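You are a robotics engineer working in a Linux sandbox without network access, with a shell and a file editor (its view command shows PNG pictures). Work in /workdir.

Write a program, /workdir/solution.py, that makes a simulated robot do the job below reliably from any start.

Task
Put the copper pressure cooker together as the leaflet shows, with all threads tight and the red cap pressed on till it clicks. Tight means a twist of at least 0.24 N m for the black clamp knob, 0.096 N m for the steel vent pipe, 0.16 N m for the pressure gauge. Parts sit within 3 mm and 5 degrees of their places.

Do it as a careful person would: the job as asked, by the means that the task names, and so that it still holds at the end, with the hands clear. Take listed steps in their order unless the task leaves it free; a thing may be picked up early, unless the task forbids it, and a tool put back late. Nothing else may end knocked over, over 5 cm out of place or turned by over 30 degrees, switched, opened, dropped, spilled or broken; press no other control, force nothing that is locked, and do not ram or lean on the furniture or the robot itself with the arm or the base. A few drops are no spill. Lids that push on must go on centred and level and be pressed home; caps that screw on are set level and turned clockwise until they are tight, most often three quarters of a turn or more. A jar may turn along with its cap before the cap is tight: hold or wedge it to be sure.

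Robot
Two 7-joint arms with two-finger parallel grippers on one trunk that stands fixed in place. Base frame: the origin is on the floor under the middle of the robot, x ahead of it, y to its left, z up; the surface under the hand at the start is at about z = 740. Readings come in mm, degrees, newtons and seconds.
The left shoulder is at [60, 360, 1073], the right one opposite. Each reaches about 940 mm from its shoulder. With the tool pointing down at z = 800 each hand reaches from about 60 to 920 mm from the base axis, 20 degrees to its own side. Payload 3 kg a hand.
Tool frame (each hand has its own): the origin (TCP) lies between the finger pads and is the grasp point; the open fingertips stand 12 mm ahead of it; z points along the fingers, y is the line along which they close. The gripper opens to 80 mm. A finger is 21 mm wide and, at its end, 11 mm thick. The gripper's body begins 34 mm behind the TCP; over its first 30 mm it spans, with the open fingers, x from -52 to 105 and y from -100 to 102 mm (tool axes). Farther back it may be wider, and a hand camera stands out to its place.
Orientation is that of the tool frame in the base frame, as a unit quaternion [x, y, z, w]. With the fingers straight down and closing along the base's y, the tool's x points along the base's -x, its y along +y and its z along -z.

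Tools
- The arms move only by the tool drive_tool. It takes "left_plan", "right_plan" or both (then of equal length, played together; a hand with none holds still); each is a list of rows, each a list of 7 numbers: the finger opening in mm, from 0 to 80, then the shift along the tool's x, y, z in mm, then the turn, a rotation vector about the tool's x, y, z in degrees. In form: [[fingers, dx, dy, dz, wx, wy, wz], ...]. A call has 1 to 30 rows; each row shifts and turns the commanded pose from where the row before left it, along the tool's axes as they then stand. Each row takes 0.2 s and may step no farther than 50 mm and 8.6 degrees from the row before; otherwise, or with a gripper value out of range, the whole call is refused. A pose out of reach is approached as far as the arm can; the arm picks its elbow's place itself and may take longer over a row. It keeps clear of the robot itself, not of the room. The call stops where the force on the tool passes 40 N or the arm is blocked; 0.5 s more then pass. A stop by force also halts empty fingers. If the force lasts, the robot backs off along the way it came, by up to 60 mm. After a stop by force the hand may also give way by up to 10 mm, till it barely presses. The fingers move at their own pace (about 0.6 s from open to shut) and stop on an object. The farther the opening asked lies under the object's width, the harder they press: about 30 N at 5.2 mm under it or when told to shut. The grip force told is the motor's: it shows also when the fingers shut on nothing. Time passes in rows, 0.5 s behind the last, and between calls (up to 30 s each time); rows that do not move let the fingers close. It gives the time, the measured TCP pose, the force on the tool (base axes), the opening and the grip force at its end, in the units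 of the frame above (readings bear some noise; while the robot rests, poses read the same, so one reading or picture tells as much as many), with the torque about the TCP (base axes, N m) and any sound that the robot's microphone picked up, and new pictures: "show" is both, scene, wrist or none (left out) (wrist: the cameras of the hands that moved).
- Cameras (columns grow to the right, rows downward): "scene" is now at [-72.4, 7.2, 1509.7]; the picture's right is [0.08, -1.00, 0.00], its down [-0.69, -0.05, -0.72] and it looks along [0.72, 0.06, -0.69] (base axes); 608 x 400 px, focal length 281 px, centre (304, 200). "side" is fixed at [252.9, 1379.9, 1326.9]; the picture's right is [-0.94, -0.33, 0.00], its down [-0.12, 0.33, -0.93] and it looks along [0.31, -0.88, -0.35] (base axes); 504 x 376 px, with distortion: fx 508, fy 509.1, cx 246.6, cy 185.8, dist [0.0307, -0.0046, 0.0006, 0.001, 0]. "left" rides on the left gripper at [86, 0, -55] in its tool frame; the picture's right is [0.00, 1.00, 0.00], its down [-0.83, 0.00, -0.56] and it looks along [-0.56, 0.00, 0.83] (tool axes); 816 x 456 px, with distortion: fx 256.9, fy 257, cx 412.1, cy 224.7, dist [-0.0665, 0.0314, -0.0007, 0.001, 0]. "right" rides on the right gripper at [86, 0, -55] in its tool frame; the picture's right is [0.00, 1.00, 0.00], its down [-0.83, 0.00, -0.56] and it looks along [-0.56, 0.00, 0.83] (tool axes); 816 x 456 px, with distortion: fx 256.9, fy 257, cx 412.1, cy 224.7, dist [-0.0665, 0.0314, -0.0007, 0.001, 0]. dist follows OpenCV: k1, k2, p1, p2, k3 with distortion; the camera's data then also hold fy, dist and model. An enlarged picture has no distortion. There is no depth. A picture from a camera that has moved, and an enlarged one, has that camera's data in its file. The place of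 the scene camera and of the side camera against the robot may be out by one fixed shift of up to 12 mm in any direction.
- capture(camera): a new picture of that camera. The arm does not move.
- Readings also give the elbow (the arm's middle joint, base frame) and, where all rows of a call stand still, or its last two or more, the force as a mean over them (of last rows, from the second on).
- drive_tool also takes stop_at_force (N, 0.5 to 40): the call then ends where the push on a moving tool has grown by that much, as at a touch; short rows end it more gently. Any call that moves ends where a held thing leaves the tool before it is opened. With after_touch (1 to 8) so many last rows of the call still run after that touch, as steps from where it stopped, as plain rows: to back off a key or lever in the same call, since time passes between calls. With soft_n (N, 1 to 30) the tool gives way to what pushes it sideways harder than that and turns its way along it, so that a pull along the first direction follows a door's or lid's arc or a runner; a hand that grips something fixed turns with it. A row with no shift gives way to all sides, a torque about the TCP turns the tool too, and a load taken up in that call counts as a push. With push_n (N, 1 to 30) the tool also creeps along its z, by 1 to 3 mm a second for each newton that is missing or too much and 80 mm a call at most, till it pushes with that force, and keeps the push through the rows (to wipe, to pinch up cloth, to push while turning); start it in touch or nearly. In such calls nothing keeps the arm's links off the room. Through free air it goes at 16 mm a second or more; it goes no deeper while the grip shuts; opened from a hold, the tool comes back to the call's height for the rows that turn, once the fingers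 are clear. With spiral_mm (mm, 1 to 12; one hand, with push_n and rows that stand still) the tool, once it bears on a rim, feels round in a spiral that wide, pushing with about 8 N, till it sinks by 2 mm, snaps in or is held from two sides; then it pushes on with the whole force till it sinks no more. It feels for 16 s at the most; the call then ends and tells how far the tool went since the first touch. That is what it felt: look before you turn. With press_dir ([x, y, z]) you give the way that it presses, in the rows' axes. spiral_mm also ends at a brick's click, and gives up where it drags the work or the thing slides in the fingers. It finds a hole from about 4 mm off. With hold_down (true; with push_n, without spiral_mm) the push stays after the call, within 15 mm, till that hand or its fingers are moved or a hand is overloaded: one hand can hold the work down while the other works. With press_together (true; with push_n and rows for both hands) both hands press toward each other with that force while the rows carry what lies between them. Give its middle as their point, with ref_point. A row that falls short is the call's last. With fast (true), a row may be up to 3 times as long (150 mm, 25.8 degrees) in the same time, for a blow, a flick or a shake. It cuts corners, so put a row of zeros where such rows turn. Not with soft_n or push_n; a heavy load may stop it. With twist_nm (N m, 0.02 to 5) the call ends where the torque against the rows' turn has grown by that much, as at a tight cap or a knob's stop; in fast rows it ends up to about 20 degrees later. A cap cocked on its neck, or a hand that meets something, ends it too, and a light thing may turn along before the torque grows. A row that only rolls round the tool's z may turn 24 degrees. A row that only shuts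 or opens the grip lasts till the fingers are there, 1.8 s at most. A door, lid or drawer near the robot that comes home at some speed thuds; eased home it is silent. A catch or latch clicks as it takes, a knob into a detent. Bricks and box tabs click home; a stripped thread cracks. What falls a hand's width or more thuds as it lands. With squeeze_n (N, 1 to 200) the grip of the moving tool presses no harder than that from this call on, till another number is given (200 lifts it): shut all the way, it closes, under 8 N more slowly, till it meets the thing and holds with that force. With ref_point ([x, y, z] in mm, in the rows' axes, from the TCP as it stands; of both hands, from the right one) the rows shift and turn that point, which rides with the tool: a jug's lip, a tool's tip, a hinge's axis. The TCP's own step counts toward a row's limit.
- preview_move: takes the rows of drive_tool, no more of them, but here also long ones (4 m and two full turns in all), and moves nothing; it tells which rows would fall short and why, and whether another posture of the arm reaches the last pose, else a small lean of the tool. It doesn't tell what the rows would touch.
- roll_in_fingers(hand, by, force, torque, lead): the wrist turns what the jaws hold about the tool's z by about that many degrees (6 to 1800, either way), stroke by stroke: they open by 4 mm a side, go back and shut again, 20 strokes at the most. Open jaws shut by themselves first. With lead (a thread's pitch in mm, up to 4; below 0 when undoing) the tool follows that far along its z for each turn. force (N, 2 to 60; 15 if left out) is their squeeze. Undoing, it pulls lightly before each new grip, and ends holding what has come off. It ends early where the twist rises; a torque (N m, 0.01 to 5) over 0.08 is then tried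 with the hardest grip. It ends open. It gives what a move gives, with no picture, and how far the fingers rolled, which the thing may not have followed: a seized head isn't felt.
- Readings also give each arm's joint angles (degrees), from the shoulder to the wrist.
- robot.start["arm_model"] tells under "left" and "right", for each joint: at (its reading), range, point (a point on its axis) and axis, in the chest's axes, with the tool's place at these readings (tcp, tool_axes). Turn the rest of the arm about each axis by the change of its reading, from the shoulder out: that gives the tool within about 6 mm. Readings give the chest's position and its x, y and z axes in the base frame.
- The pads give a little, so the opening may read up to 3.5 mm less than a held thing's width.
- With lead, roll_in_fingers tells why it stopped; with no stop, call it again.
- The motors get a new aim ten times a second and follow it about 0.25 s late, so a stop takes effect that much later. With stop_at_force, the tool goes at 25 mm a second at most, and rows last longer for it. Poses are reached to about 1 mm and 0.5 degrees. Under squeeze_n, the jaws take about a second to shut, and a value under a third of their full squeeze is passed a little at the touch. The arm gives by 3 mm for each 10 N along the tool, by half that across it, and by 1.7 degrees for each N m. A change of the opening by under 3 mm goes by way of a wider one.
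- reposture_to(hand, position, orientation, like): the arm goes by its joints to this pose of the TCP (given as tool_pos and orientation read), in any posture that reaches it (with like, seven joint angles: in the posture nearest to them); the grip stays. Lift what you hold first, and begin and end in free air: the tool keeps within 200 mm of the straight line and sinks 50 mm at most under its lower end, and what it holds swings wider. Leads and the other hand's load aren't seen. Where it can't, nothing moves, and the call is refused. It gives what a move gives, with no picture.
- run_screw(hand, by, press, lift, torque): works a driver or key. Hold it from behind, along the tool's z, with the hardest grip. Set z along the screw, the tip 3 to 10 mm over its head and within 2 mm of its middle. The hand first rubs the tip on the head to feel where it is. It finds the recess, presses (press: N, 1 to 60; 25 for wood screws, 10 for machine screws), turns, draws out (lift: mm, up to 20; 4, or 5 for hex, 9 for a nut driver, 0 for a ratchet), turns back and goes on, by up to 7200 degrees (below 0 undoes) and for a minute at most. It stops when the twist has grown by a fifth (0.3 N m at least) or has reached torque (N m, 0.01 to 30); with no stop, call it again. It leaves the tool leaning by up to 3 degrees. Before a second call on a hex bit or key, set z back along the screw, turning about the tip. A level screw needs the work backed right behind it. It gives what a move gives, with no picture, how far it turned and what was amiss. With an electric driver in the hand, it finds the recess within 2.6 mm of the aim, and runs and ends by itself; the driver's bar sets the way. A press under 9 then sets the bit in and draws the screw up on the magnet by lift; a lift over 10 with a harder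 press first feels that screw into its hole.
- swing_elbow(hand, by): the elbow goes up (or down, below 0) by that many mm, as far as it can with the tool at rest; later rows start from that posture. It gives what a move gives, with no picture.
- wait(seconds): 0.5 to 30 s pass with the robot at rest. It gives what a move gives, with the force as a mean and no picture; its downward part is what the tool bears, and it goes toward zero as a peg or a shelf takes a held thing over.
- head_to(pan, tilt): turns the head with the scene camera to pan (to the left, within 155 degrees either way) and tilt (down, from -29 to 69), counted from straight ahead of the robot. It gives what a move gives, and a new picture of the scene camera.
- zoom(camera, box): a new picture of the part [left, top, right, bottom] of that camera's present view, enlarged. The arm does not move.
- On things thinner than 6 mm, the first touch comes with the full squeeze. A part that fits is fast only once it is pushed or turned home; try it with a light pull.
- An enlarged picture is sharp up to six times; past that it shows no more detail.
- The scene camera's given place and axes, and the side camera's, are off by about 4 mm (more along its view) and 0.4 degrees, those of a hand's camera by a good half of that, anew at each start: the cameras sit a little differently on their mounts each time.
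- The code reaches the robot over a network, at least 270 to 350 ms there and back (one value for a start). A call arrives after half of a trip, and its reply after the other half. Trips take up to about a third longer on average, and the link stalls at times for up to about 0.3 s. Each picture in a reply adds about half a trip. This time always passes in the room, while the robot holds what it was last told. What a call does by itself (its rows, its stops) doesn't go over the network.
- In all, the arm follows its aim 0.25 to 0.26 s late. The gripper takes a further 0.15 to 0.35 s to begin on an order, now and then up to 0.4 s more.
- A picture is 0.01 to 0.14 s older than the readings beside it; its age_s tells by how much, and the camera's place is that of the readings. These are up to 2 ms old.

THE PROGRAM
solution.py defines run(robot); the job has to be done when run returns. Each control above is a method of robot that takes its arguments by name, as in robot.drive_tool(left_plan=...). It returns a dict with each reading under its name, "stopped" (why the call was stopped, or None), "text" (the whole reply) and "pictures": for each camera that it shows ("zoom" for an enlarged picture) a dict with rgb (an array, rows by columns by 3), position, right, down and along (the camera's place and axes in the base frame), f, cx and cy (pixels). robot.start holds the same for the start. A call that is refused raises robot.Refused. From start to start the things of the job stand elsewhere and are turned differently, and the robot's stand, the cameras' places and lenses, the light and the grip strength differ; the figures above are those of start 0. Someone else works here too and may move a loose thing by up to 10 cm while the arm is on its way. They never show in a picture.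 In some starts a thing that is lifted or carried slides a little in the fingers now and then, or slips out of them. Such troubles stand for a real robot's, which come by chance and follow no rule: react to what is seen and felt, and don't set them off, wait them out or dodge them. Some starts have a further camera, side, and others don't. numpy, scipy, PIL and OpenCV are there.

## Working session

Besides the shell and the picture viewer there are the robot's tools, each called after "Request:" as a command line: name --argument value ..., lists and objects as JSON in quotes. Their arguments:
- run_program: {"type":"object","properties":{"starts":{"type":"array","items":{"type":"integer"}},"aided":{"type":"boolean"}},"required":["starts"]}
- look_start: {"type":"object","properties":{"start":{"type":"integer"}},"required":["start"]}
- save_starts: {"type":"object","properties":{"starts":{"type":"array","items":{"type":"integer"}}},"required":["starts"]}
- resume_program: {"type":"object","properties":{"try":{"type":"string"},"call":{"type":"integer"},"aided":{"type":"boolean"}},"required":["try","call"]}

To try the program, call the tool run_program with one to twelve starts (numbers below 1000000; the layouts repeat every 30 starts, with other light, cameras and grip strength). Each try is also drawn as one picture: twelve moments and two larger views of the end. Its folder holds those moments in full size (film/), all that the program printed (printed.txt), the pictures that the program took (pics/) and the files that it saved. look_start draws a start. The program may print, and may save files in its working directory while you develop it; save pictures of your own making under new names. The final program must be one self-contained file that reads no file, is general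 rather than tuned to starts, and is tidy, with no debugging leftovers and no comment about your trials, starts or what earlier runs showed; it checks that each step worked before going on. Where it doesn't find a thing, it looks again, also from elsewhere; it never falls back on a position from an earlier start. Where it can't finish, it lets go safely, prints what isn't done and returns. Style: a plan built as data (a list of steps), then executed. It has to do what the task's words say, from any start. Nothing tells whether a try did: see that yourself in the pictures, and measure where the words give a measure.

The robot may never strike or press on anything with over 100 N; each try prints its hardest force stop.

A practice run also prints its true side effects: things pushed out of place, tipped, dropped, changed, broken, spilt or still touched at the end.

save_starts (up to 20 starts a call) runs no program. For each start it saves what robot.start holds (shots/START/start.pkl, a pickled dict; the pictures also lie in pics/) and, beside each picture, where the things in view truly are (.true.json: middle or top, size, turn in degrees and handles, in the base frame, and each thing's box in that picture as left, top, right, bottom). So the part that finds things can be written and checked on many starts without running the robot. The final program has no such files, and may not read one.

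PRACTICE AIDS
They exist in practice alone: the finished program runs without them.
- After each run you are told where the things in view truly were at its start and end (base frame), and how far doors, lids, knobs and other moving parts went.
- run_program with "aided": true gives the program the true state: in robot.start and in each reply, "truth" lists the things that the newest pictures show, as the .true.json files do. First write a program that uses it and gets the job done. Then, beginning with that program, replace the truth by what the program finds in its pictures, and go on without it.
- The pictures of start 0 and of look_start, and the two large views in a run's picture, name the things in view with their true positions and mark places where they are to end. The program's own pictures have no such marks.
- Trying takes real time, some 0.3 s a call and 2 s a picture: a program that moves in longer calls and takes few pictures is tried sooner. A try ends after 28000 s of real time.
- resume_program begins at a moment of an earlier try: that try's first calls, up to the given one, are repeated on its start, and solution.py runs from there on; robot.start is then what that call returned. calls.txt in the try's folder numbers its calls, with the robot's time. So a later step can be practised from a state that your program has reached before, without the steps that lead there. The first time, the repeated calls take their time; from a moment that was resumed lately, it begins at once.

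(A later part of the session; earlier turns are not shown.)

```bash
cd /workdir; cat src/j_planner.py src/k_fitter.py src/l_plan.py
```

```text
# ---------------------------------------------------------------------------------------------
# Choosing the hand and the grip
# ---------------------------------------------------------------------------------------------

RELAY_COST = 8.0
SHORTEST_STROKE, LONGEST_STROKE = 45, 240


@dataclass
class Stance:
    """A pose of the hand at a part: how far the part still has to fall, and how far the hand can turn it from there."""
    cost: float
    hand: np.ndarray = None
    drop: float = 0.0
    stroke: float = 0.0


class Station:
    """A pose at which a part is taken, put down or turned. Short strokes add up to stroke_cost."""

    def __init__(self, cell, part, pose, drop=0.0, stroke_cost=0.0):
        self.cell, self.part, self.pose, self.stroke_cost = cell, part, pose, stroke_cost
        self.drops, self.stances = np.arange(0, drop + 1, 2.0), {}

    def stance(self, arm, grip):
        """The best way for that hand to be here with that grip."""
        if (arm, grip) not in self.stances:
            hands = np.array([raised(self.pose @ self.part.turns @ grip.pose, drop) for drop in self.drops])
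            with self.cell.supposing(self.part, self.pose):
                costs = self.cell.pose_costs(arm, hands.reshape(-1, 4, 4), grip.opening).reshape(hands.shape[:2])
            strokes, going = np.zeros(costs.shape), np.isfinite(costs)
            if self.stroke_cost:
                for steps in range(1, LONGEST_STROKE // TURN_STEP + 1):
                    going &= np.isfinite(np.roll(costs, steps, axis=1))
                    strokes += TURN_STEP * going
                costs = costs + np.where(strokes >= SHORTEST_STROKE, self.stroke_cost * SHORTEST_STROKE / strokes.clip(1), np.inf)
            costs = costs + self.drops[:, None] / 3
            best = np.unravel_index(costs.argmin(), costs.shape)
            self.stances[arm, grip] = Stance(costs[best], hands[best], self.drops[best[0]], strokes[best])
        return self.stances[arm, grip]


@dataclass
class Move:
    """One hand's visit to some stations, all with the same grip."""
    cost: float
    arm: Arm = None
    grip: Grip = None
    stations: tuple = ()

    @property
    def stances(self):
        return [station.stance(self.arm, self.grip) for station in self.stations]


class Planner:
    """Finds the moves that take a part to where it belongs."""

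    def __init__(self, cell):
        self.cell = cell

    def cheapest(self, grips, stations, limit=np.inf):
        """The best move over these stations that costs less than the limit; its cost is infinite if there is none."""
        best = Move(np.inf)
        for grip, arm in itertools.product(sorted(grips, key=lambda grip: grip.cost), self.cell.arms):
            cost = grip.cost + 0.2 * (arm is not self.cell.arm)
            for station in stations:
                if cost < limit:
                    cost += station.stance(arm, grip).cost
            if cost < limit:
                best, limit = Move(cost, arm, grip, stations), cost
        return best

    def free_place(self, part, arms, reach):
        """The place on the table with the most room for a part, within so much reach of these arms."""
        cell = self.cell
        places = lattice(np.arange(450, 950, 12), np.arange(-600, 600, 12), [TABLE])
        things = cKDTree(np.concatenate([carry(other.pose, other.points)[:, :2] for other in cell.standing_parts([part])]))
        room = np.minimum(things.query(places[:, :2])[0], -polygon_distance(cell.table_top.corners, places[:, :2]) - 15) - part.radius
        distance = np.max([flat_distance(places, arm.kinematics.shoulder) for arm in arms], axis=0)
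        merit = room.clip(None, 70) - 2 * (distance - reach).clip(0) - flat_distance(places, part.middle) / 50
        return places[np.where(room > 12, merit, -np.inf).argmax()] if room.max() > 12 else None

    def stopovers(self, part, tilt):
        """Stations on free places of the table, with the part upright or on its side."""
        cell = self.cell
        places = [self.free_place(part, arms, 620 if tilt else 760) for arms in (cell.arms[:1], cell.arms[1:], cell.arms)]
        yaws = range(0, 360, 90) if tilt else [heading(part.pose[:3, 0])]
        return [Station(cell, part, part.resting(place, tilt, yaw), drop=8 if tilt else 0) for place in places if place is not None for yaw in yaws]

    def first_move(self, part, targets):
        """The first move of the cheapest route to one of the targets. A part may be put down and gripped anew on the way."""
        source = Station(self.cell, part, part.pose)
        best, limit = None, np.inf
        for tilts in [(), (0,), (90,), (90, 0)] if part.lying and tilt_of(part.pose) > 45 else [(), (0,)]:
            if limit <= RELAY_COST * len(tilts):
                break
            for route in itertools.product([source], *[self.stopovers(part, tilt) for tilt in tilts], targets):
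                cost, moves = RELAY_COST * len(tilts), []
                for leg in zip(route, route[1:]):
                    if cost < limit:
                        moves.append(self.cheapest(part.grips, leg, limit - cost))
                        cost += moves[-1].cost
                if cost < limit:
                    best, limit = moves[0], cost
        if best is None:
            raise Trouble(f"no hand can move the {part.name} from where it is")
        return best

    def visit(self, part, grips, pose, stroke_cost=0.0):
        """The best way to work on a part at a pose."""
        move = self.cheapest(grips, [Station(self.cell, part, pose, stroke_cost=stroke_cost)])
        if move.arm is None:
            raise Trouble(f"no hand can get at the {part.name}")
        return move

    def in_the_way(self, part):
        """The loose things that would be caught if this part were lifted."""
        lifted = np.array([raised(part.pose, height) for height in (4, 8, 14, 22, 32)])
        return [other for other in self.cell.standing_parts([part]) if other.grips and not other.base
                and part.shape.distance(carry(inverse(lifted) @ other.pose, other.points).reshape(-1, 3), 3).min() < 1.5
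                and other.middle[2] > carry(part.pose, part.points)[:, 2].min() + 4 and other.radius < part.radius]


# ---------------------------------------------------------------------------------------------
# Handling the parts
# ---------------------------------------------------------------------------------------------

TOLERANCE, TILT_TOLERANCE = 2.8, 4.5
GENTLE, CAREFUL = 4.0, 8.0
FIRST_TURN, TRIAL_STEP = 119, 4


class Fitter:
    """The steps of the job. Each raises Trouble if it did not work, and can then be begun again."""

    def __init__(self, cell):
        self.cell, self.scout, self.planner = cell, Scout(cell), Planner(cell)
        self.origin = None

    def approach(self, part, move, hand):
        """Brings the hand down to a pose at a part, following the part as it is seen; gives the pose reached."""
        cell, arm = self.cell, move.arm
        cell.use(arm)
        cell.travel(arm, raised(hand, 110))
        views = []
        for height in (45, 12):
            views.append(self.scout.look_at(part))
            hand = self.renew(part, views) @ hand
            arm.opening = move.grip.opening
            if arm.move(raised(hand, height), 5, stop_at_force=CAREFUL)["stopped"]:
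                raise Trouble(f"the hand met something over the {part.name}")
        arm.settle(raised(hand, 12))
        if not arm.lower(12, 2, CAREFUL):
            arm.settle(hand)
        elif place_of(arm.pose)[2] > hand[2, 3] + 3:
            raise Trouble(f"the fingers met something beside the {part.name}")
        return hand

    def renew(self, part, views, leeway=None):
        """Takes a part's pose from new views and gives the motion from the old one."""
        try:
            pose = self.scout.track(part, views, leeway)
        except Trouble:
            if part.lying and not part.base:
                part.pose = None
            raise
        motion = part.motion(part.pose, pose)
        self.cell.relocate(part, pose)
        return motion

    def take(self, part, move):
        cell, arm = self.cell, move.arm
        self.approach(part, move, move.stances[0].hand)
        arm.set_fingers(SHUT, squeeze_n=FULL_SQUEEZE)
        if not -6 < arm.width - move.grip.width < 2:
            raise Trouble(f"the fingers shut to {arm.width:.0f} mm on the {part.name}")
        cell.load, cell.hold, self.origin = part, inverse(arm.pose) @ part.pose, part.pose
        if arm.move(raised(arm.aim, 30), 5, stop_at_force=15)["stopped"]:
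            raise Trouble(f"the {part.name} does not come up")
        self.scout.check_hold()

    def let_go(self):
        """Opens the fingers a little and draws them up."""
        cell, arm = self.cell, self.cell.arm
        if cell.load:
            cell.load.pose, cell.load = arm.pose @ cell.hold, None
        arm.set_fingers(max(arm.width + 2 * GRIP_GAP * (arm.opening == SHUT), arm.opening))
        arm.follow(arm.within_reach(arm.line(raised(arm.aim, 60), 10)))

    def put_down(self, move):
        """Sets the load down on the table, at the end of a move."""
        cell, arm, part = self.cell, self.cell.arm, self.cell.load
        pose, stance = move.stations[1].pose, move.stances[1]

        def hand(height):
            return part.motion(stance.hand @ cell.hold, raised(pose, stance.drop + height)) @ stance.hand

        cell.travel(arm, hand(25))
        self.scout.check_hold()
        arm.move(hand(12), 5, stop_at_force=CAREFUL)
        arm.lower(12 if stance.drop else 18, 1.5, GENTLE)
        self.let_go()
        if part.lying:
            place, part.pose = part.middle * [1, 1, 0] + Z * TABLE, None
            self.scout.identify(place, [part])
            if part.pose is None:
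                raise Trouble(f"the {part.name} is not where it was put down")

    def fetch(self, part, targets):
        """Takes a part up with a grip in which it can go to one of the targets, and gives that move."""
        for other in self.planner.in_the_way(part):
            self.put_down(self.fetch(other, self.planner.stopovers(other, 0)))
        for _ in range(4):
            move = self.planner.first_move(part, targets)
            self.take(part, move)
            if move.stations[1] in targets:
                return move
            self.put_down(move)
        raise Trouble(f"the {part.name} can't be brought into a grip that suits")

    def set_on(self, part, seat, stance):
        """Lowers the load onto its seat, lined up with the base as the camera sees both."""
        cell, arm, base = self.cell, self.cell.arm, self.cell.parts[seat.base]
        rest = (seat.rest or seat.place[2]) + stance.drop
        play = np.clip((seat.entry - rest) / 2, 1.8, 3.0)

        def hand(height):
            return part.motion(stance.hand @ cell.hold, seat.pose(base, height)) @ stance.hand

        def excess():
            return (inverse(base.pose) @ arm.pose @ cell.hold)[2, 3] - rest

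        cell.travel(arm, hand(seat.entry + 55))
        for _ in range(3):
            views = []
            for height in (18, 4):
                views += [self.scout.look(carry(seat.pose(base, seat.entry), lattice(*[(-part.radius - 12, part.radius + 12)] * 2, (-15, 3)))),
                          self.scout.look()]
                self.renew(base, views)
                self.scout.check_hold()
                if arm.move(hand(seat.entry + height), 5, stop_at_force=CAREFUL)["stopped"]:
                    raise Trouble(f"the {part.name} met something over its place")
            arm.settle(hand(seat.entry + 4), 0.4)
            touched = arm.lower(excess() + 3 * (not stance.drop), np.clip(excess() / 25, 1, 2), GENTLE)
            if seat.thread and touched:
                arm.wind(min(stance.stroke, FIRST_TURN), place_of(arm.pose @ cell.hold), push_n=5, press_dir=arm.down)
            elif seat.rest and touched:
                arm.hold_still(10, push_n=10, press_dir=arm.down)
            if excess() < play:
                return
            if arm.move(raised(arm.aim, seat.entry + 45 - rest - excess()), 3, stop_at_force=CAREFUL)["stopped"]:
                return
            cell.travel(arm, hand(seat.entry + 45))
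        raise Trouble(f"the {part.name} does not go down onto its seat")

    def inspect(self, part, height=None, tilt_tolerance=TILT_TOLERANCE):
        """Checks from two sides that a part sits at its seat."""
        views = self.scout.look_round(part, also_wide=True)
        self.renew(part.base, views)
        try:
            part.pose = self.scout.track(part, views, LOOSE)
        except Trouble:
            part.pose = part.base = None
            raise
        motion = part.motion(part.pose, part.seat.pose(part.base, height))
        distance, angle = np.linalg.norm(carry(motion, part.middle) - part.middle), np.linalg.norm(turn_of(motion))
        if distance > TOLERANCE or angle > tilt_tolerance:
            raise Misplaced(f"the {part.name} is {distance:.1f} mm and {angle:.1f} degrees off its place")

    def mount(self, part, seat):
        """Puts a part on its seat."""
        cell, base = self.cell, self.cell.parts[seat.base]
        if not part.base:
            twins = [other for other in cell.standing_parts() if other.shape is part.shape and not other.base]
            nearest = min(twins, key=lambda twin: flat_distance(twin.middle, place_of(seat.pose(base))))
            part.pose, nearest.pose = nearest.pose, part.pose
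            target = Station(cell, part, seat.pose(base, seat.rest), seat.drop, 3.0 if seat.thread else 0.0)
            stance = self.fetch(part, [target]).stances[1]
            self.set_on(part, seat, stance)
            self.let_go()
            part.pose = part.motion(part.pose, seat.pose(base, seat.rest)) @ part.pose
            part.base, part.seat, part.turned = base, seat, min(stance.stroke, FIRST_TURN)
        try:
            self.inspect(part, seat.rest, 10 if seat.rest else TILT_TOLERANCE)
        except Misplaced:
            part.base = None
            raise

    def screw(self, part, short_by=0):
        """Turns a part down its thread till it is tight, or only till it is so many degrees short of its seat.

        It is run down in so light a grip that the fingers slip before the thread comes to harm. Then the
        torque is tried in a grip that slips a little above the goal, and in a harder one if that slips too soon.
        """
        thread, seat = part.seat.thread, part.seat
        goal = 1.2 * thread.torque + 0.035
        light, firm = max(0.7 * goal / thread.friction, 8), 1.15 * goal / thread.friction
        move = self.planner.visit(part, part.grips, seat.pose(part.base), stroke_cost=16)
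        arm, stance = move.arm, move.stances[0]

        def start():
            return part.motion(move.stations[0].pose, levelled(part.pose)) @ stance.hand

        def go_back(angle):
            arm.set_fingers(move.grip.opening)
            before = self.scout.look_at(part)
            arm.wind(-angle, place_of(part.pose))
            self.renew(part, [before, self.scout.look_at(part)], (2, 2, 1, 1, 1, 10))
            arm.settle(start())

        def run_down(angle):
            lead = min(thread.pitch * angle / 360, max(part.pose[2, 3] - seat.pose(part.base)[2, 3], 0))
            arm.follow([SHUT, raised(arm.aim, -lead)], squeeze_n=light)
            arm.wind(angle, place_of(part.pose))
            part.turned, part.pose = part.turned + angle, raised(part.pose, -lead)
            go_back(angle)

        self.approach(part, move, start())
        while part.turned < thread.turn - short_by:
            run_down(min(stance.stroke - 1, thread.turn - short_by - part.turned + 20))
        if short_by:
            return self.let_go()
        for _ in range(8):
            torques = self.try_torque(part, firm, goal)
            if sum(torque >= goal for torque in torques) >= 2:
                self.let_go()
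                return self.inspect(part)
            go_back(TRIAL_STEP * len(torques))
            if np.mean(torques[-3:]) < 0.45 * goal:
                run_down(stance.stroke - 1)
            else:
                firm *= 1.18
        raise Trouble(f"the {part.name} does not get tight")

    def try_torque(self, part, squeeze, goal):
        """Turns in small steps till the torque has twice reached the goal or stays low; gives the torques."""
        arm, torques = self.cell.arm, []
        arm.set_fingers(SHUT, squeeze_n=squeeze)
        while len(torques) < SHORTEST_STROKE // TRIAL_STEP and sum(torque >= goal for torque in torques) < 2:
            arm.follow([turn(-Z * TRIAL_STEP, place_of(part.pose)) @ arm.aim])
            torques.append(arm.torque_about(place_of(part.pose)))
            if len(torques) > 3 and np.mean(torques[-3:]) < 0.25 * goal:
                break
        return torques

    def press(self, part, forces):
        """Presses a part home with the shut fingers, harder each time, till it has clicked."""
        move = self.planner.visit(part, fingertips_over(Z * (part.shape.box[1, 2] + 4)), part.pose)
        arm = move.arm
        hand = self.approach(part, move, move.stances[0].hand)
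        for force in forces:
            arm.lower(14, 1, GENTLE)
            arm.hold_still(10, push_n=force, press_dir=arm.down)
            arm.move(hand, 3)
            if [sound for sound in self.cell.link.sounds if sound in ("snap", "pop")][-1:] == ["snap"]:
                self.let_go()
                part.pose = part.motion(part.pose, part.seat.pose(part.base)) @ part.pose
                return self.inspect(part)
        raise Trouble(f"the {part.name} has not clicked")

    def recover(self):
        """Frees the hand after some trouble, putting its load back where it came from."""
        cell, arm, part = self.cell, self.cell.arm, self.cell.load
        if not arm:
            return
        if part and arm.width > 1.5:
            hand = self.origin @ inverse(cell.hold)
            arm.follow(arm.within_reach(arm.line(raised(arm.aim, 30), 5)), stop_at_force=15)
            cell.travel(arm, raised(hand, 40))
            arm.lower(50, 2, GENTLE)
        self.let_go()
        if part and part.lying:
            part.pose = None


# ---------------------------------------------------------------------------------------------
# The job
# ---------------------------------------------------------------------------------------------

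ATTEMPTS = 5
KNOB_THREAD = Thread(pitch=1.25, turn=2200, torque=0.24, friction=0.016)
PIPE_THREAD = Thread(pitch=1.0, turn=1080, torque=0.096, friction=0.008)
GAUGE_THREAD = Thread(pitch=1.5, turn=1080, torque=0.16, friction=0.0175)

PLAN = [
    ("mount", "trivet", Seat("pot", (0, 0, 4.7), entry=93.75, drop=58)),
    ("mount", "insert", Seat("pot", (0, 0, 21.3), entry=93.75, drop=8)),
    ("mount", "ring", Seat("pot", (0, 0, 89.8), entry=93.75, drop=4)),
    ("mount", "lid", Seat("pot", (0, 0, 94), entry=113)),
    ("mount", "first knob", Seat("pot", (*STUDS[0], 104.7), entry=120, rest=113.4, thread=KNOB_THREAD)),
    ("screw", "first knob", 350),
    ("mount", "second knob", Seat("pot", (*STUDS[1], 104.7), entry=120, rest=113.4, thread=KNOB_THREAD)),
    ("screw", "second knob", 200),
    ("screw", "first knob"),
    ("screw", "second knob"),
    ("screw", "first knob"),
    ("mount", "vent pipe", Seat("lid", (*PIPE_POST, 19.9), entry=27.9, rest=23, thread=PIPE_THREAD)),
    ("screw", "vent pipe"),
    ("mount", "cap", Seat("lid", (*CAP_POST, 20.4), entry=27.3, rest=22)),
    ("press", "cap", (17, 21, 25)),
    ("mount", "gauge", Seat("lid", (*GAUGE_POST, 19.9), entry=28.7, rest=24.6, thread=GAUGE_THREAD)),
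    ("screw", "gauge"),
    ("mount", "weight", Seat("lid", (*PIPE_POST, 37.4), entry=51.3)),
]


def run(robot):
    cell = Cell(robot)
    fitter, steps = Fitter(cell), list(PLAN)
    failures = 0
    while steps and failures < ATTEMPTS:
        action, name, *settings = steps[0]
        try:
            if failures:
                fitter.recover()
            if failures or not fitter.scout.surveys:
                fitter.scout.survey()
            getattr(fitter, action)(cell.parts[name], *settings)
            steps, failures = steps[1:], 0
        except Trouble as trouble:
            failures += 1
            print(f"{action} {name}: {trouble}.")
    if steps:
        print("Not done:", ", ".join(f"{action} {name}" for action, name, *_ in steps))
        with contextlib.suppress(Trouble):
            fitter.recover()
    for arm in sorted(cell.arms, key=lambda arm: arm is not cell.arm):
        with contextlib.suppress(Trouble):
            cell.park(arm)
```

```bash
cd /workdir; cat dev/spy.py dev/build.sh dev/ed.py dev/mock.py dev/off.py dev/mont.py
```

```text
# ---- dev spying (not part of the solution)
import pickle, time, sys, traceback, os, resource
np.set_printoptions(precision=1, suppress=True, linewidth=220)
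import builtins
def log(*a):
    with open('log.txt','a') as f: builtins.print(*a,file=f)
SPY={'n':0,'cell':None,'save':[]}
def now(): 
    return f"[{SPY['cell'].link.readings['time_s']:.0f}s c{SPY['n']} cpu{time.process_time():.0f}]"
def pp(P): return 'None' if P is None else f"{place_of(P)} T{tilt_of(P):.1f} y{heading(P[:3,0]):.1f}"
def wrap_method(cls,name,after):
    old=getattr(cls,name)
    def new(self,*a,**k):
        r=old(self,*a,**k); after(self,r,*a,**k); return r
    setattr(cls,name,new)
_ci=Cell.__init__
def ci(self,robot): SPY['cell']=self; _ci(self,robot)
Cell.__init__=ci
def _call(self,r,control,**k):
    SPY['n']+=1
    ex=[l[:110] for l in r['text'].splitlines() if l.startswith('heard') or ('stopped' in l and 'as much as was asked' not in l) or 'out of reach' in l]
    if ex: log(now(),'   !',control,ex)
wrap_method(Link,'call',_call)
LAST={}
_loc=locate
def locate(shape,guesses,views,offsets,leeway,others=()):
    r=_loc(shape,guesses,views,offsets,leeway,others); LAST.update(shape=shape,guess=guesses[0],views=views,res=r,others=others); return r
def draw(tag,things=None):
    ims=[]
    for v in LAST['views'][-4:]:
        im=np.ascontiguousarray(v.rgb.copy())
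        for sh,pose in things or [(LAST['shape'],LAST['res'][0])]:
            for p in v.project(v.outline(sh,pose,LAST['others'])[0]): cv2.circle(im,tuple(np.round(p*16).astype(int)),16,(0,255,0),-1,cv2.LINE_AA,4)
        ims.append(cv2.resize(im,(816,456)))
    cv2.imwrite('d%04d_%s.jpg'%(SPY['n'],tag.replace(' ','_')),np.hstack(ims)[...,::-1])
def packed(v): 
    n={id(p.shape):p.name for p in SPY['cell'].parts.values()}
    return dict(pic={k:(cv2.imencode('.png',x)[1] if k=='rgb' else x) for k,x in v.picture.items()},camera=v.camera,tool=v.tool,width=SPY['cell'].arm.width,load=[(n[id(s)],P) for s,P in v.blinds if id(s) in n])
def keep(tag,views,**k):
    c=SPY['cell']
    with open('views.pkl','ab') as f: pickle.dump(dict(tag=tag,n=SPY['n'],views=[packed(v) for v in views],poses={n:p.pose for n,p in c.parts.items() if p is not c.load},truth=c.link.readings.get('truth'),**k),f)
def guarded(cls,name,label):
    old=getattr(cls,name)
    def new(self,*a,**k):
        c=SPY['cell']; nm=(a[0] if a else c.load).name; ok=False
        try: r=old(self,*a,**k); ok=True; return r
        finally:
            if LAST:
                P,s=LAST['res']; g=LAST['guess']
                log(now(),f"  {label} {nm} {pp(P) if label=='track' else ''} d{carry(P,LAST['shape'].middle)-carry(g,LAST['shape'].middle)} r{turn_of(P@inverse(g))} s{s:.2f}"+('' if ok else ' FAILED')+(f' w{c.arm.width}' if label=='hold' else ''))
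                draw(label+'_'+nm)
                if not ok or s<0.5: keep(label,LAST['views'],name=nm,guess=g,res=P)
    setattr(cls,name,new)
guarded(Scout,'track','track'); guarded(Scout,'check_hold','hold')
wrap_method(Scout,'find_large',lambda s,r,part,plan:log(now(),'  large',part.name,pp(part.pose)))
_lr=Scout.look_round
def lr(self,part,**k): LAST['round']=_lr(self,part,**k); return LAST['round']
Scout.look_round=lr
_id=Scout.identify
def idf(self,place,suspects):
    _id(self,place,suspects); f=[p for p in suspects if p.pose is not None]
    V=LAST['round']; keep('identify',V,place=place,suspects=[p.name for p in suspects])
    if f:
        p=f[0]; o=self.cell.scenery([p]); LAST.update(views=V,others=o); draw('id_'+p.name,[(p.shape,p.pose)])
        log(now(),'  id',place,p.name,pp(p.pose),'mid',p.middle,'s%.2f tone %.1f'%(fit(p.shape,p.pose,V,[.05]*6,.7,o)[1],tone_error(p,p.pose,V,o)))
    else: log(now(),'  id',place,'nothing')
Scout.identify=idf
wrap_method(Scout,'find_small',lambda s,r,plan:keep('survey',plan.views))
wrap_method(Camera,'calibrate',lambda s,r:log(now(),'  calib',r,place_of(s.mount)))


def lean_(H): return round(180-float(tilt_of(H)))
def desc(m): return m.arm.name[0]+'/'.join(str(lean_(s.hand))+(f'd{s.drop:.0f}' if s.drop else '')+(f's{s.stroke:.0f}' if s.stroke else '') for s in m.stances)+f'({m.cost:.0f}) w{m.grip.width} at {place_of(m.stations[-1].pose)}'
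wrap_method(Planner,'first_move',lambda s,r,part,t:log(now(),'  move',part.name,desc(r)))
wrap_method(Planner,'visit',lambda s,r,part,*a,**k:log(now(),'  visit',part.name,desc(r)))
def announce(name):
    old=getattr(Fitter,name)
    def new(self,*a,**k):
        log(now(),name.upper(),a[0].name if a else '')
        try: return old(self,*a,**k)
        except Trouble as e: log(now(),'  TROUBLE',e); raise
    setattr(Fitter,name,new)
for n in ('mount','screw','press','recover'): announce(n)
def _lower(self,r,depth,*a,**k):
    c=SPY['cell']; log(now(),f'  lower {depth:.1f} touch={r} F{self.force}',('load '+pp(self.pose@c.hold)) if c.load else place_of(self.pose))
wrap_method(Arm,'lower',_lower)
def _wind(self,r,angle,about,**k):
    if angle>0: log(now(),f"  wind {angle:.0f} T{self.torque_about(about):.3f} F{self.force} w{self.width} gf{self.reading('grip_force')} off{(place_of(self.pose)-about)}")
wrap_method(Arm,'wind',_wind)
wrap_method(Fitter,'try_torque',lambda s,r,part,sq,goal:log(now(),f"  torque sq{sq:.1f} gf{s.cell.arm.reading('grip_force')} goal {goal:.3f} turned {part.turned:.0f}",' '.join(f'{t:.2f}' for t in r),'F',s.cell.arm.force))
def _insp(self,r,part,height=None,*a):
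    m=part.motion(part.pose,part.seat.pose(part.base,height)); log(now(),'  INSPECTED',part.name,part.middle-carry(m,part.middle),turn_of(m))
wrap_method(Fitter,'inspect',_insp)
def _set(self,r,part,seat,stance):
    c=self.cell; log(now(),'  set_on',pp(inverse(c.parts[seat.base].pose)@c.arm.pose@c.hold),'F',c.arm.force)
wrap_method(Fitter,'set_on',_set)
def spied(run):
    def wrapped(robot):
        try: run(robot)
        except Exception as e:
            log(traceback.format_exc()); print('CRASH',repr(e)[:150])
        log(now(),'mem',resource.getrusage(resource.RUSAGE_SELF).ru_maxrss//1024)
    return wrapped
run=spied(run)
#!/bin/bash
# build.sh [experiment.py]: solution.py from src, with an experiment appended if given
cd /workdir; cat src/*.py > dev/sol.py; cat src/*.py "$@" > solution.py; python3 -m py_compile solution.py
def sub(path,a,b):
    path='/workdir/src/'+path+'.py' if '/' not in path else path
    s=open(path).read(); assert s.count(a)==1,(path,a[:80],s.count(a)); open(path,'w').write(s.replace(a,b))
def between(path,a,b,new):
    path='/workdir/src/'+path+'.py' if '/' not in path else path
    s=open(path).read(); assert s.count(a)==1,(path,a,s.count(a)); i=s.index(a); j=len(s) if b is None else s.index(b,i); open(path,'w').write(s[:i]+new+s[j:])
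import sys,json,time,glob; sys.path.insert(0,'/workdir/dev')
from data import *
np.set_printoptions(precision=0)
class R:
    class Refused(Exception): pass
    def __init__(s,n): s.start=pickle.load(open(f'/workdir/shots/{n}/start.pkl','rb'))
NAMES={'pot':'pot','trivet':'trivet','insert':'insert','ring':'ring','lid':'lid','weight':'weight','pipe':'vent pipe','cap':'cap','gauge':'gauge'}
def setup(n):
    cell=Cell(R(n)); T=json.load(open(f'/workdir/shots/{n}/pics/000_scene.true.json'))['things']; kn=['first knob','second knob']
    for t in T:
        k=t['name'].split()[-1]; nm=kn.pop(0) if k=='knob' else NAMES.get(k)
        if not nm: continue
        p=cell.parts[nm]; P=turn(Z*t['yaw'])@turn(Y*t['tilt']); P=shift(t['centre']-carry(P,p.shape.middle*Z))@P
        P[2,3]+=max(0,740-carry(P,p.points)[:,2].min()) if t['tilt'] else t['foot_top_z'][0]-P[2,3]
        p.pose=P
    pot=cell.parts['pot'].pose; cell.parts['board'].pose=shift(-147,0,0)@pot; cell.parts['leaflet'].pose=shift(pot[0,3]+250,pot[1,3],740)
    x=pot[0,3]; cell.table_top=Prism([(x-215,-620),(x+400,-620),(x+400,620),(x-215,620)],739,900); cell.arm=cell.arms[0]
    return cell
def lean(H): return round(180-float(tilt_of(H)))
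def desc(m): return m.arm.name[0]+'/'.join(str(lean(s.hand))+(f'd{s.drop:.0f}' if s.drop else '')+(f's{s.stroke:.0f}' if s.stroke else '') for s in m.stances)+f'({m.cost:.0f})'
def fetch(cell,pl,part,targets,out):
    for o in pl.in_the_way(part):
        out.append('[aside '+o.name); m=fetch(cell,pl,o,pl.stopovers(o,0),out); o.pose=m.stations[1].pose; out.append(']')
    for _ in range(4):
        m=pl.first_move(part,targets); out.append(desc(m)); cell.arm=m.arm
        if m.stations[1] in targets: return m
        part.pose=m.stations[1].pose; out.append(f'>{part.middle[:2]}T{tilt_of(part.pose):.0f}')
    raise Trouble('loop')
def play(cell):
    pl=Planner(cell); out=[]; seen=set()
    for action,name,*s in PLAN:
        part=cell.parts[name]
        try:
            if action=='mount':
                out.append('|'+name[:3]); seat=s[0]; base=cell.parts[seat.base]
                twins=[o for o in cell.standing_parts() if o.shape is part.shape and not o.base]
                nr=min(twins,key=lambda t:flat_distance(t.middle,place_of(seat.pose(base)))); part.pose,nr.pose=nr.pose,part.pose
                try: fetch(cell,pl,part,[Station(cell,part,seat.pose(base,seat.rest),seat.drop,3.0 if seat.thread else 0.0)],out)
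                finally: part.pose=seat.pose(base); part.base,part.seat=base,seat
                cell.viewpoints(part)
            elif action=='screw' and name not in seen:
                seen.add(name); out.append('S'+desc(pl.visit(part,part.grips,part.pose,16)))
            elif action=='press': out.append('P'+desc(pl.visit(part,fingertips_over(Z*20),part.pose)))
        except Trouble as e: out.append(f'!!{e}')
    return ' '.join(out)
if __name__=='__main__':
    for n in map(int,sys.argv[1:]):
        t=time.process_time(); c=setup(n); s=play(c); print(n,place_of(c.parts['pot'].pose)[:2],f'{time.process_time()-t:.0f}s',s,flush=True)
import sys,time,glob; sys.path.insert(0,'/workdir/dev')
from data import *
def records(path):
    with open(path,'rb') as f:
        while True:
            try: yield pickle.load(f)
            except EOFError: return
def unpack(d,K):
    pic=dict(d['pic']); pic['rgb']=cv2.imdecode(pic['rgb'],1)
    return View(pic,d['camera'],d['tool'],[(Shape(*finger_blocks(d['width']),PALM),d['tool'])]+[(K[n].shape,P) for n,P in d['load']])
class FakeCell(Cell):
    def __init__(s,poses):
        s.parts=kit(); s.load=None
        for n,P in poses.items(): s.parts[n].pose=P
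def pp(P): return 'None' if P is None else f"{place_of(P).round(1)} T{tilt_of(P):.1f} h{heading(axis_of(P)):.0f}"
def overlay(views,things,others=()):
    ims=[]
    for v in views:
        im=np.ascontiguousarray(v.rgb.copy())
        for sh,P in things: dots(im,v.project(v.outline(sh,P,others)[0]))
        ims.append(im)
    return ims
def replay_id(r):
    c=FakeCell(r['poses']); sus=[c.parts[n] for n in r['suspects']]
    for p in sus: p.pose=None
    V=[unpack(d,c.parts) for d in r['views']]; sc=Scout(c); sc.look_round=lambda *a,**k:V
    t=time.process_time(); sc.identify(r['place'],sus); f=[p for p in sus if p.pose is not None]
    return c,V,(f[0] if f else None),time.process_time()-t
import sys, cv2, numpy as np
# usage: mont.py out cols scale files...
out, cols, sc = sys.argv[1], int(sys.argv[2]), float(sys.argv[3])
ims=[]
for f in sys.argv[4:]:
    im=cv2.imread(f); im=cv2.resize(im,None,fx=sc,fy=sc,interpolation=cv2.INTER_AREA if sc<1 else cv2.INTER_CUBIC)
    cv2.putText(im,'/'.join(f.split('/')[-3:]).replace('/pics','')[-34:],(3,14),0,0.45,(0,255,255),1); ims.append(im)
H=max(i.shape[0] for i in ims); W=max(i.shape[1] for i in ims)
rows=(len(ims)+cols-1)//cols
g=np.zeros((rows*H,cols*W,3),np.uint8)
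for k,im in enumerate(ims): g[(k//cols)*H:(k//cols)*H+im.shape[0],(k%cols)*W:(k%cols)*W+im.shape[1]]=im
cv2.imwrite(out,g)
```

```bash
cd /workdir; ls runs/025_start0 | head -20; ls runs/025_start0/film; grep -n "MOUNT\|SCREW\|TROUBLE\|RECOVER\|INSPECTED\|move \|visit " runs/025_start0/log.txt | cut -c1-170 | head -70; cat dev/data.py | head -40; cat dev/t1.py
```

```text
calls.txt
d0031_id_first_knob.jpg
d0035_id_second_knob.jpg
d0039_id_weight.jpg
d0043_id_cap.jpg
d0047_id_vent_pipe.jpg
d0051_id_gauge.jpg
d0053_track_trivet.jpg
d0055_track_trivet.jpg
d0063_hold_trivet.jpg
d0066_track_pot.jpg
d0067_hold_trivet.jpg
d0070_track_pot.jpg
d0071_hold_trivet.jpg
d0084_track_pot.jpg
d0084_track_trivet.jpg
d0087_track_insert.jpg
d0089_track_insert.jpg
d0096_hold_insert.jpg
d0098_hold_insert.jpg
00_0s.png
01_40s.png
02_144s.png
03_219s.png
04_309s.png
05_438s.png
06_551s.png
07_777s.png
08_1069s.png
09_1329s.png
10_1555s.png
11_1799s.png
16:[148s c51 cpu64] MOUNT trivet
17:[148s c51 cpu73]   move trivet l0/0d36(13) w24 at [739.4 145.6 744.8]
30:[218s c84 cpu77]   INSPECTED trivet [ 0.7 -0.2  0.6] [ 1.   0.2 -0.4]
31:[218s c84 cpu77] MOUNT insert
32:[218s c84 cpu79]   move insert r35/35(5) w19.7 at [690. -72. 740.]
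39:[261s c102 cpu80]   move insert l0/0(0) w19.7 at [740.2 146.1 760.9]
52:[323s c133 cpu85]   INSPECTED insert [ 0.8 -0.6  0.3] [ 0.2  0.4 -0. ]
53:[323s c133 cpu85] MOUNT ring
54:[323s c133 cpu87]   move ring l0/0d2(2) w9 at [740.4 145.8 829.7]
68:[382s c167 cpu91]   INSPECTED ring [-1.1  1.2  0.7] [-0.7  0.1  0. ]
69:[382s c167 cpu91] MOUNT lid
70:[382s c167 cpu95]   move lid r16/16(3) w31.4 at [740.4 145.5 834.3]
76:[422s c182 cpu97]   TROUBLE the pot is not where it was
77:[422s c182 cpu97] RECOVER 
84:[473s c205 cpu105] MOUNT lid
85:[473s c205 cpu110]   move lid r16/15(3) w31.4 at [740.2 145.3 834.3]
91:[522s c224 cpu113]   TROUBLE the pot is not where it was
92:[522s c224 cpu113] RECOVER 
99:[571s c247 cpu120] MOUNT lid
100:[571s c247 cpu125]   move lid r16/15(3) w31.4 at [740.  145.6 833.8]
114:[666s c290 cpu130]   INSPECTED lid [-0.9 -1.4  0.2] [-0.1  0.1  0. ]
115:[666s c290 cpu130] MOUNT first knob
116:[666s c290 cpu130]   move first knob l0/0s165(1) w35.8 at [740.7 255.7 853.2]
131:[727s c325 cpu137]   INSPECTED first knob [-0.1  0.6 -0.5] [-0.5  0.9  0. ]
132:[727s c325 cpu137] SCREW first knob
133:[727s c325 cpu139]   visit first knob l1s240(3) w35.8 at [741.9 255.9 844. ]
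153:[868s c400 cpu146] MOUNT second knob
154:[868s c400 cpu146]   move second knob l0/1s165(1) w35.8 at [739.4  36.5 852.9]
169:[936s c440 cpu153]   INSPECTED second knob [-0.5  0.3  0.5] [-1.4  1.2  0. ]
170:[936s c440 cpu153] SCREW second knob
171:[936s c440 cpu160]   visit second knob l1s240(5) w35.8 at [740.9  36.9 843.4]
191:[1101s c529 cpu165] SCREW first knob
192:[1101s c529 cpu168]   visit first knob l1s240(3) w35.8 at [737.7 255.9 844.2]
205:[1184s c580 cpu174]   INSPECTED first knob [-0.2  1.3  0.7] [ 0.7 -0.  -0. ]
206:[1184s c580 cpu174] SCREW second knob
207:[1184s c580 cpu179]   visit second knob l0s240(5) w35.8 at [739.4  35.5 843.6]
216:[1247s c614 cpu182]   INSPECTED second knob [-0.4  0.1  1.3] [-0.3  0.1  0. ]
217:[1247s c614 cpu182] SCREW first knob
218:[1247s c614 cpu185]   visit first knob l0s240(3) w35.8 at [744.4 256.5 843.9]
225:[1293s c637 cpu188]   INSPECTED first knob [-0.6  0.8  0.7] [-0.1 -0.3  0. ]
226:[1293s c637 cpu188] MOUNT vent pipe
227:[1293s c637 cpu189]   move vent pipe l0/0s165(2) w19.8 at [711.2 189.9 857.2]
242:[1364s c680 cpu194]   INSPECTED vent pipe [ 0.1  0.1 -0.4] [ 0.   0.2 -0. ]
243:[1364s c680 cpu194] SCREW vent pipe
244:[1364s c680 cpu198]   visit vent pipe l0s240(5) w19.8 at [713.4 188.2 853.6]
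277:[1618s c842 cpu207]   INSPECTED vent pipe [1.3 0.7 0.4] [ 0.1  0.  -0. ]
278:[1618s c842 cpu207] MOUNT cap
279:[1618s c842 cpu210]   TROUBLE no hand can move the cap from where it is
280:[1618s c842 cpu210] RECOVER 
284:[1658s c861 cpu216] MOUNT cap
285:[1658s c861 cpu221]   TROUBLE no hand can move the cap from where it is
286:[1658s c861 cpu221] RECOVER 
291:[1701s c881 cpu227] MOUNT cap
292:[1701s c881 cpu230]   TROUBLE no hand can move the cap from where it is
293:[1701s c881 cpu230] RECOVER 
297:[1742s c900 cpu235] MOUNT cap
298:[1742s c900 cpu238]   TROUBLE no hand can move the cap from where it is
299:[1742s c900 cpu238] RECOVER 
304:[1782s c920 cpu244] MOUNT cap
305:[1782s c920 cpu247]   TROUBLE no hand can move the cap from where it is
306:[1782s c920 cpu247] RECOVER 
import sys,pickle; sys.path.insert(0,'/workdir/dev')
from sol import *
np.set_printoptions(precision=2, suppress=True, linewidth=200)
NOM=frame(Rotation.from_euler('xyz',[-34.2,0,90],degrees=True).as_matrix(),[85.6,0,-54.4])
MOUNTS=pickle.load(open('/workdir/dev/mounts.pkl','rb'))
def told(pic):
    return frame(Rotation.from_matrix(np.array([pic['right'],pic['down'],pic['along']]).T).as_matrix(),pic['position'])@inverse(NOM)
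def tools(E):
    d=np.median([np.r_[turn_of(e['pose']@inverse(told(e['pic']))),place_of(e['pose'])-place_of(told(e['pic']))] for e in E],0)
    for e in E:
        t=told(e['pic']); e['tool']=shift(d[3:])@turn(d[:3],place_of(t))@t
    return d
def load6(s):
    D=pickle.load(open(f'/workdir/runs/006_start{s}/log.pkl','rb'))
    for h in ('left','right'): tools([e for e in D['log'] if e['hand']==h])
    return D
def grid(ims,cols,out,sc=1):
    ims=[cv2.resize(i,None,fx=sc,fy=sc,interpolation=cv2.INTER_AREA if sc<1 else cv2.INTER_CUBIC) if sc!=1 else i for i in ims]
    H=max(i.shape[0] for i in ims); W=max(i.shape[1] for i in ims); rows=-(-len(ims)//cols)
    g=np.zeros((rows*H,cols*W,3),np.uint8)
    for k,im in enumerate(ims): g[(k//cols)*H:(k//cols)*H+im.shape[0],(k%cols)*W:(k%cols)*W+im.shape[1]]=im
    cv2.imwrite(out,g[...,::-1])
def dots(im,px,col=(0,255,0),r=1):
    for p in px:
        if np.abs(p).max()<5000: cv2.circle(im,tuple(np.round(p*16).astype(int)),int(r*16),col,-1,cv2.LINE_AA,4)
    return im
def load7(path='/workdir/runs/007_start0/log.pkl'):
    D=pickle.load(open(path,'rb')); out=[]
    for e in D['log']:
        v=View(dict(rgb=e['rgb'],f=e['focal'][0],fy=e['focal'][1],cx=e['c'][0]+.5,cy=e['c'][1]+.5),e['camera'],e['tool'],[(Shape(*finger_blocks(e['width']),block((-35,35),(-102,102),(-100,-34))),e['tool'])])
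        v.tag=e['tag']; v.at=np.array(e['centre'],float); out.append(v)
    return out
def label(im,t):
    im=im.copy(); cv2.putText(im,str(t),(4,22),0,0.8,(255,255,0),2); return im
from off import *
import json
np.set_printoptions(precision=1)
def toolof(n):
    f=[x for x in glob.glob(f'/workdir/runs/025_start0/pics/{n:03d}_*.json')][0]; return told(json.load(open(f)))
K=kit(); pot=standing((740.5,146,740),-92.3)
things={'pot':(POT,pot),'lid':(LID,standing((742.3,143.6,833.8),-92)),'k1':(KNOB,standing((744.5,257,844.7))),'board':(BOARD,standing((593,145.7,740),90))}
for n,pos,name,P in ((641,(596.6,198.7,765.1),'pipe',standing((596.8,197.9,748))),(684,(713.3,187.1,878.8),'pipe',standing((714.3,188.5,856.2)))):
    T=toolof(n); T[:3,3]=pos; print('yaw x',heading(T[:3,0]))
    for what,pts in (('hand',HAND_POINTS),('fing',finger_points(28.8))):
        for nm,(sh,Q) in {**things,name:(PIPE,P)}.items():
            d=sh.distance(carry(inverse(Q)@T,pts),30); i=d.argmin()
            if d[i]<20: print('  ',what,nm,round(d[i],1),pts[i],carry(T,pts[i]))
```

View /workdir/start0/pics/000_scene.png

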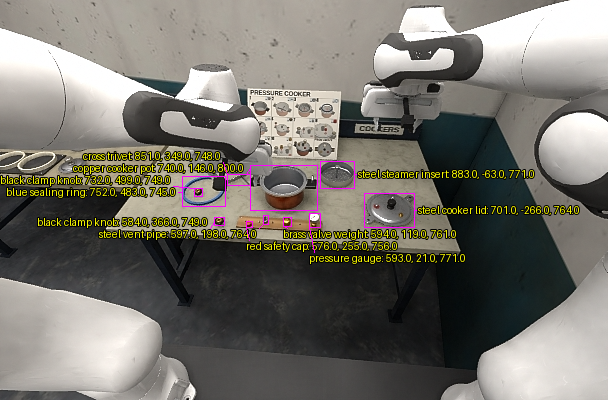

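```bash
cd /workdir; sed -n 226,256p runs/025_start0/log.txt | cut -c1-200; sed -n '638,643p;681,688p' runs/025_start0/calls.txt | cut -c1-260; ls runs/025_start0/pics | sed -n '1,4p'; ls runs/025_start0/d06[3-9]*
```

```text
[1293s c637 cpu188] MOUNT vent pipe
[1293s c637 cpu189]   move vent pipe l0/0s165(2) w19.8 at [711.2 189.9 857.2]
[1300s c639 cpu189]   track vent pipe [596.9 197.9 747.6] T0.1 y0.0 d[ 0.2 -0.1  0. ] r[0. 0. 0.] s0.69
[1304s c641 cpu189]   track vent pipe [596.8 197.9 748. ] T0.0 y0.0 d[-0.1  0.   0.4] r[-0. -0.  0.] s0.70
[1315s c647 cpu189]   lower 12.0 touch=False F[-6.5  4.5  5.3] [596.6 198.7 765.1]
[1325s c655 cpu190]   hold vent pipe  d[ 0.1 -0.7 -0. ] r[ 0.9 -0.4  0. ] s0.80 w17.7
[1329s c658 cpu190]   track lid [742.2 143.5 833.8] T0.2 y-92.2 d[ 2.5 -1.7 -0.2] r[ 0.  -0.2  0.3] s0.63
[1329s c659 cpu191]   hold vent pipe  d[-0.3 -0.   0.3] r[ 0.  -0.3 -0. ] s0.80 w17.7
[1334s c662 cpu191]   track lid [742.3 143.5 833.7] T0.1 y-92.1 d[ 0.1  0.  -0.1] r[-0.  -0.1  0.1] s0.56
[1334s c663 cpu192]   hold vent pipe  d[ 0.2 -0.  -0.2] r[ 0.3 -0.2  0. ] s0.77 w17.7
[1348s c670 cpu192]   lower 11.4 touch=True F[ 0.6  1.1 -0.4] load [713.3 187.8 857.1] T0.2 y12.1
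[1350s c671 cpu192]   wind 119 T-0.000 F[-6.3  3.4  4.4] w17.3 gf29.5 off[ 0.2 -0.1 13.8]
[1350s c671 cpu192]   set_on [-43.3 -31.   22.8] T2.3 y-14.4 F [-6.3  3.4  4.4]
[1356s c674 cpu192]    ! swing_elbow ['left hand out of reach, approached as far as the arm can: row 1']
[1364s c680 cpu193]   track lid [742.3 143.7 833.7] T0.2 y-91.9 d[-0.   0.2  0. ] r[-0.1  0.1  0.2] s0.72
[1364s c680 cpu194]   track vent pipe [713.5 188.2 856.4] T0.1 y-106.3 d[ 0.2  0.1 -0.4] r[-0.1 -0.1  0. ] s0.70
[1364s c680 cpu194]   INSPECTED vent pipe [ 0.1  0.1 -0.4] [ 0.   0.2 -0. ]
[1364s c680 cpu194] SCREW vent pipe
[1364s c680 cpu198]   visit vent pipe l0s240(5) w19.8 at [713.4 188.2 853.6]
[1375s c682 cpu198]   track vent pipe [714.2 188.3 856.3] T0.1 y-106.3 d[ 0.6  0.  -0.1] r[ 0.  -0.1  0. ] s0.72
[1379s c684 cpu198]   track vent pipe [714.3 188.5 856. ] T0.1 y-106.3 d[ 0.   0.2 -0.3] r[ 0.1 -0.1  0. ] s0.69
[1387s c688 cpu198]   lower 12.0 touch=False F[-2.8  0.   5.1] [713.3 187.1 878.8]
[1394s c691 cpu199]   wind 239 T-0.023 F[-3.7  4.8  0.3] w18.1 gf11.2 off[ 0.  -0.9 21.3]
[1400s c695 cpu199]   track vent pipe [715.7 187.8 855.9] T0.2 y-106.3 d[ 1.5 -0.7  0.6] r[ 0.  -0.1  0. ] s0.73
[1411s c701 cpu199]   wind 239 T-0.051 F[-0.4  0.2  0.4] w18.0 gf11.3 off[-0.5 -1.2 18.2]
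[1416s c705 cpu199]   track vent pipe [716.6 186.7 856.1] T0.6 y-106.1 d[ 0.8 -1.2  0.8] r[ 0.3 -0.3  0.1] s0.59
[1424s c708 cpu199]   wind 239 T-0.030 F[ 1.4 -1.6  0.8] w17.9 gf11.1 off[ 0.3 -0.1 17.8]
[1429s c712 cpu200]   track vent pipe [719.4 187.2 854.4] T1.0 y-106.0 d[ 2.8  0.4 -1. ] r[ 0.3 -0.2  0.1] s0.58
[1442s c719 cpu200]   wind 239 T-0.010 F[ 0.1 -2.   0.1] w18.2 gf11.3 off[-0.1 -1.3 19. ]
[1447s c723 cpu200]   track vent pipe [720.2 186.  854.2] T1.0 y-106.1 d[ 0.7 -1.2  0.5] r[ 0. -0. -0.] s0.61
[1454s c727 cpu200]   wind 25 T-0.030 F[ 0.4 -0.3  0.3] w18.1 gf10.5 off[ 0.1  0.2 19.2]
638 1299.8 s drive_tool
639 1300.1 s zoom
640 1304.3 s drive_tool
641 1304.7 s zoom
642 1307.6 s drive_tool
643 1308.8 s drive_tool
681 1374.8 s drive_tool
682 1375.2 s zoom
683 1379.4 s drive_tool
684 1379.8 s zoom
685 1382.7 s drive_tool
686 1383.9 s drive_tool
687 1385.2 s drive_tool
688 1387.4 s drive_tool
000_left.json
000_left.png
000_right.json
000_right.png
runs/025_start0/d0637_track_first_knob.jpg
runs/025_start0/d0637_track_pot.jpg
runs/025_start0/d0639_track_vent_pipe.jpg
runs/025_start0/d0641_track_vent_pipe.jpg
runs/025_start0/d0655_hold_vent_pipe.jpg
runs/025_start0/d0658_track_lid.jpg
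runs/025_start0/d0659_hold_vent_pipe.jpg
runs/025_start0/d0662_track_lid.jpg
runs/025_start0/d0663_hold_vent_pipe.jpg
runs/025_start0/d0680_track_lid.jpg
runs/025_start0/d0680_track_vent_pipe.jpg
runs/025_start0/d0682_track_vent_pipe.jpg
runs/025_start0/d0684_track_vent_pipe.jpg
runs/025_start0/d0695_track_vent_pipe.jpg
```

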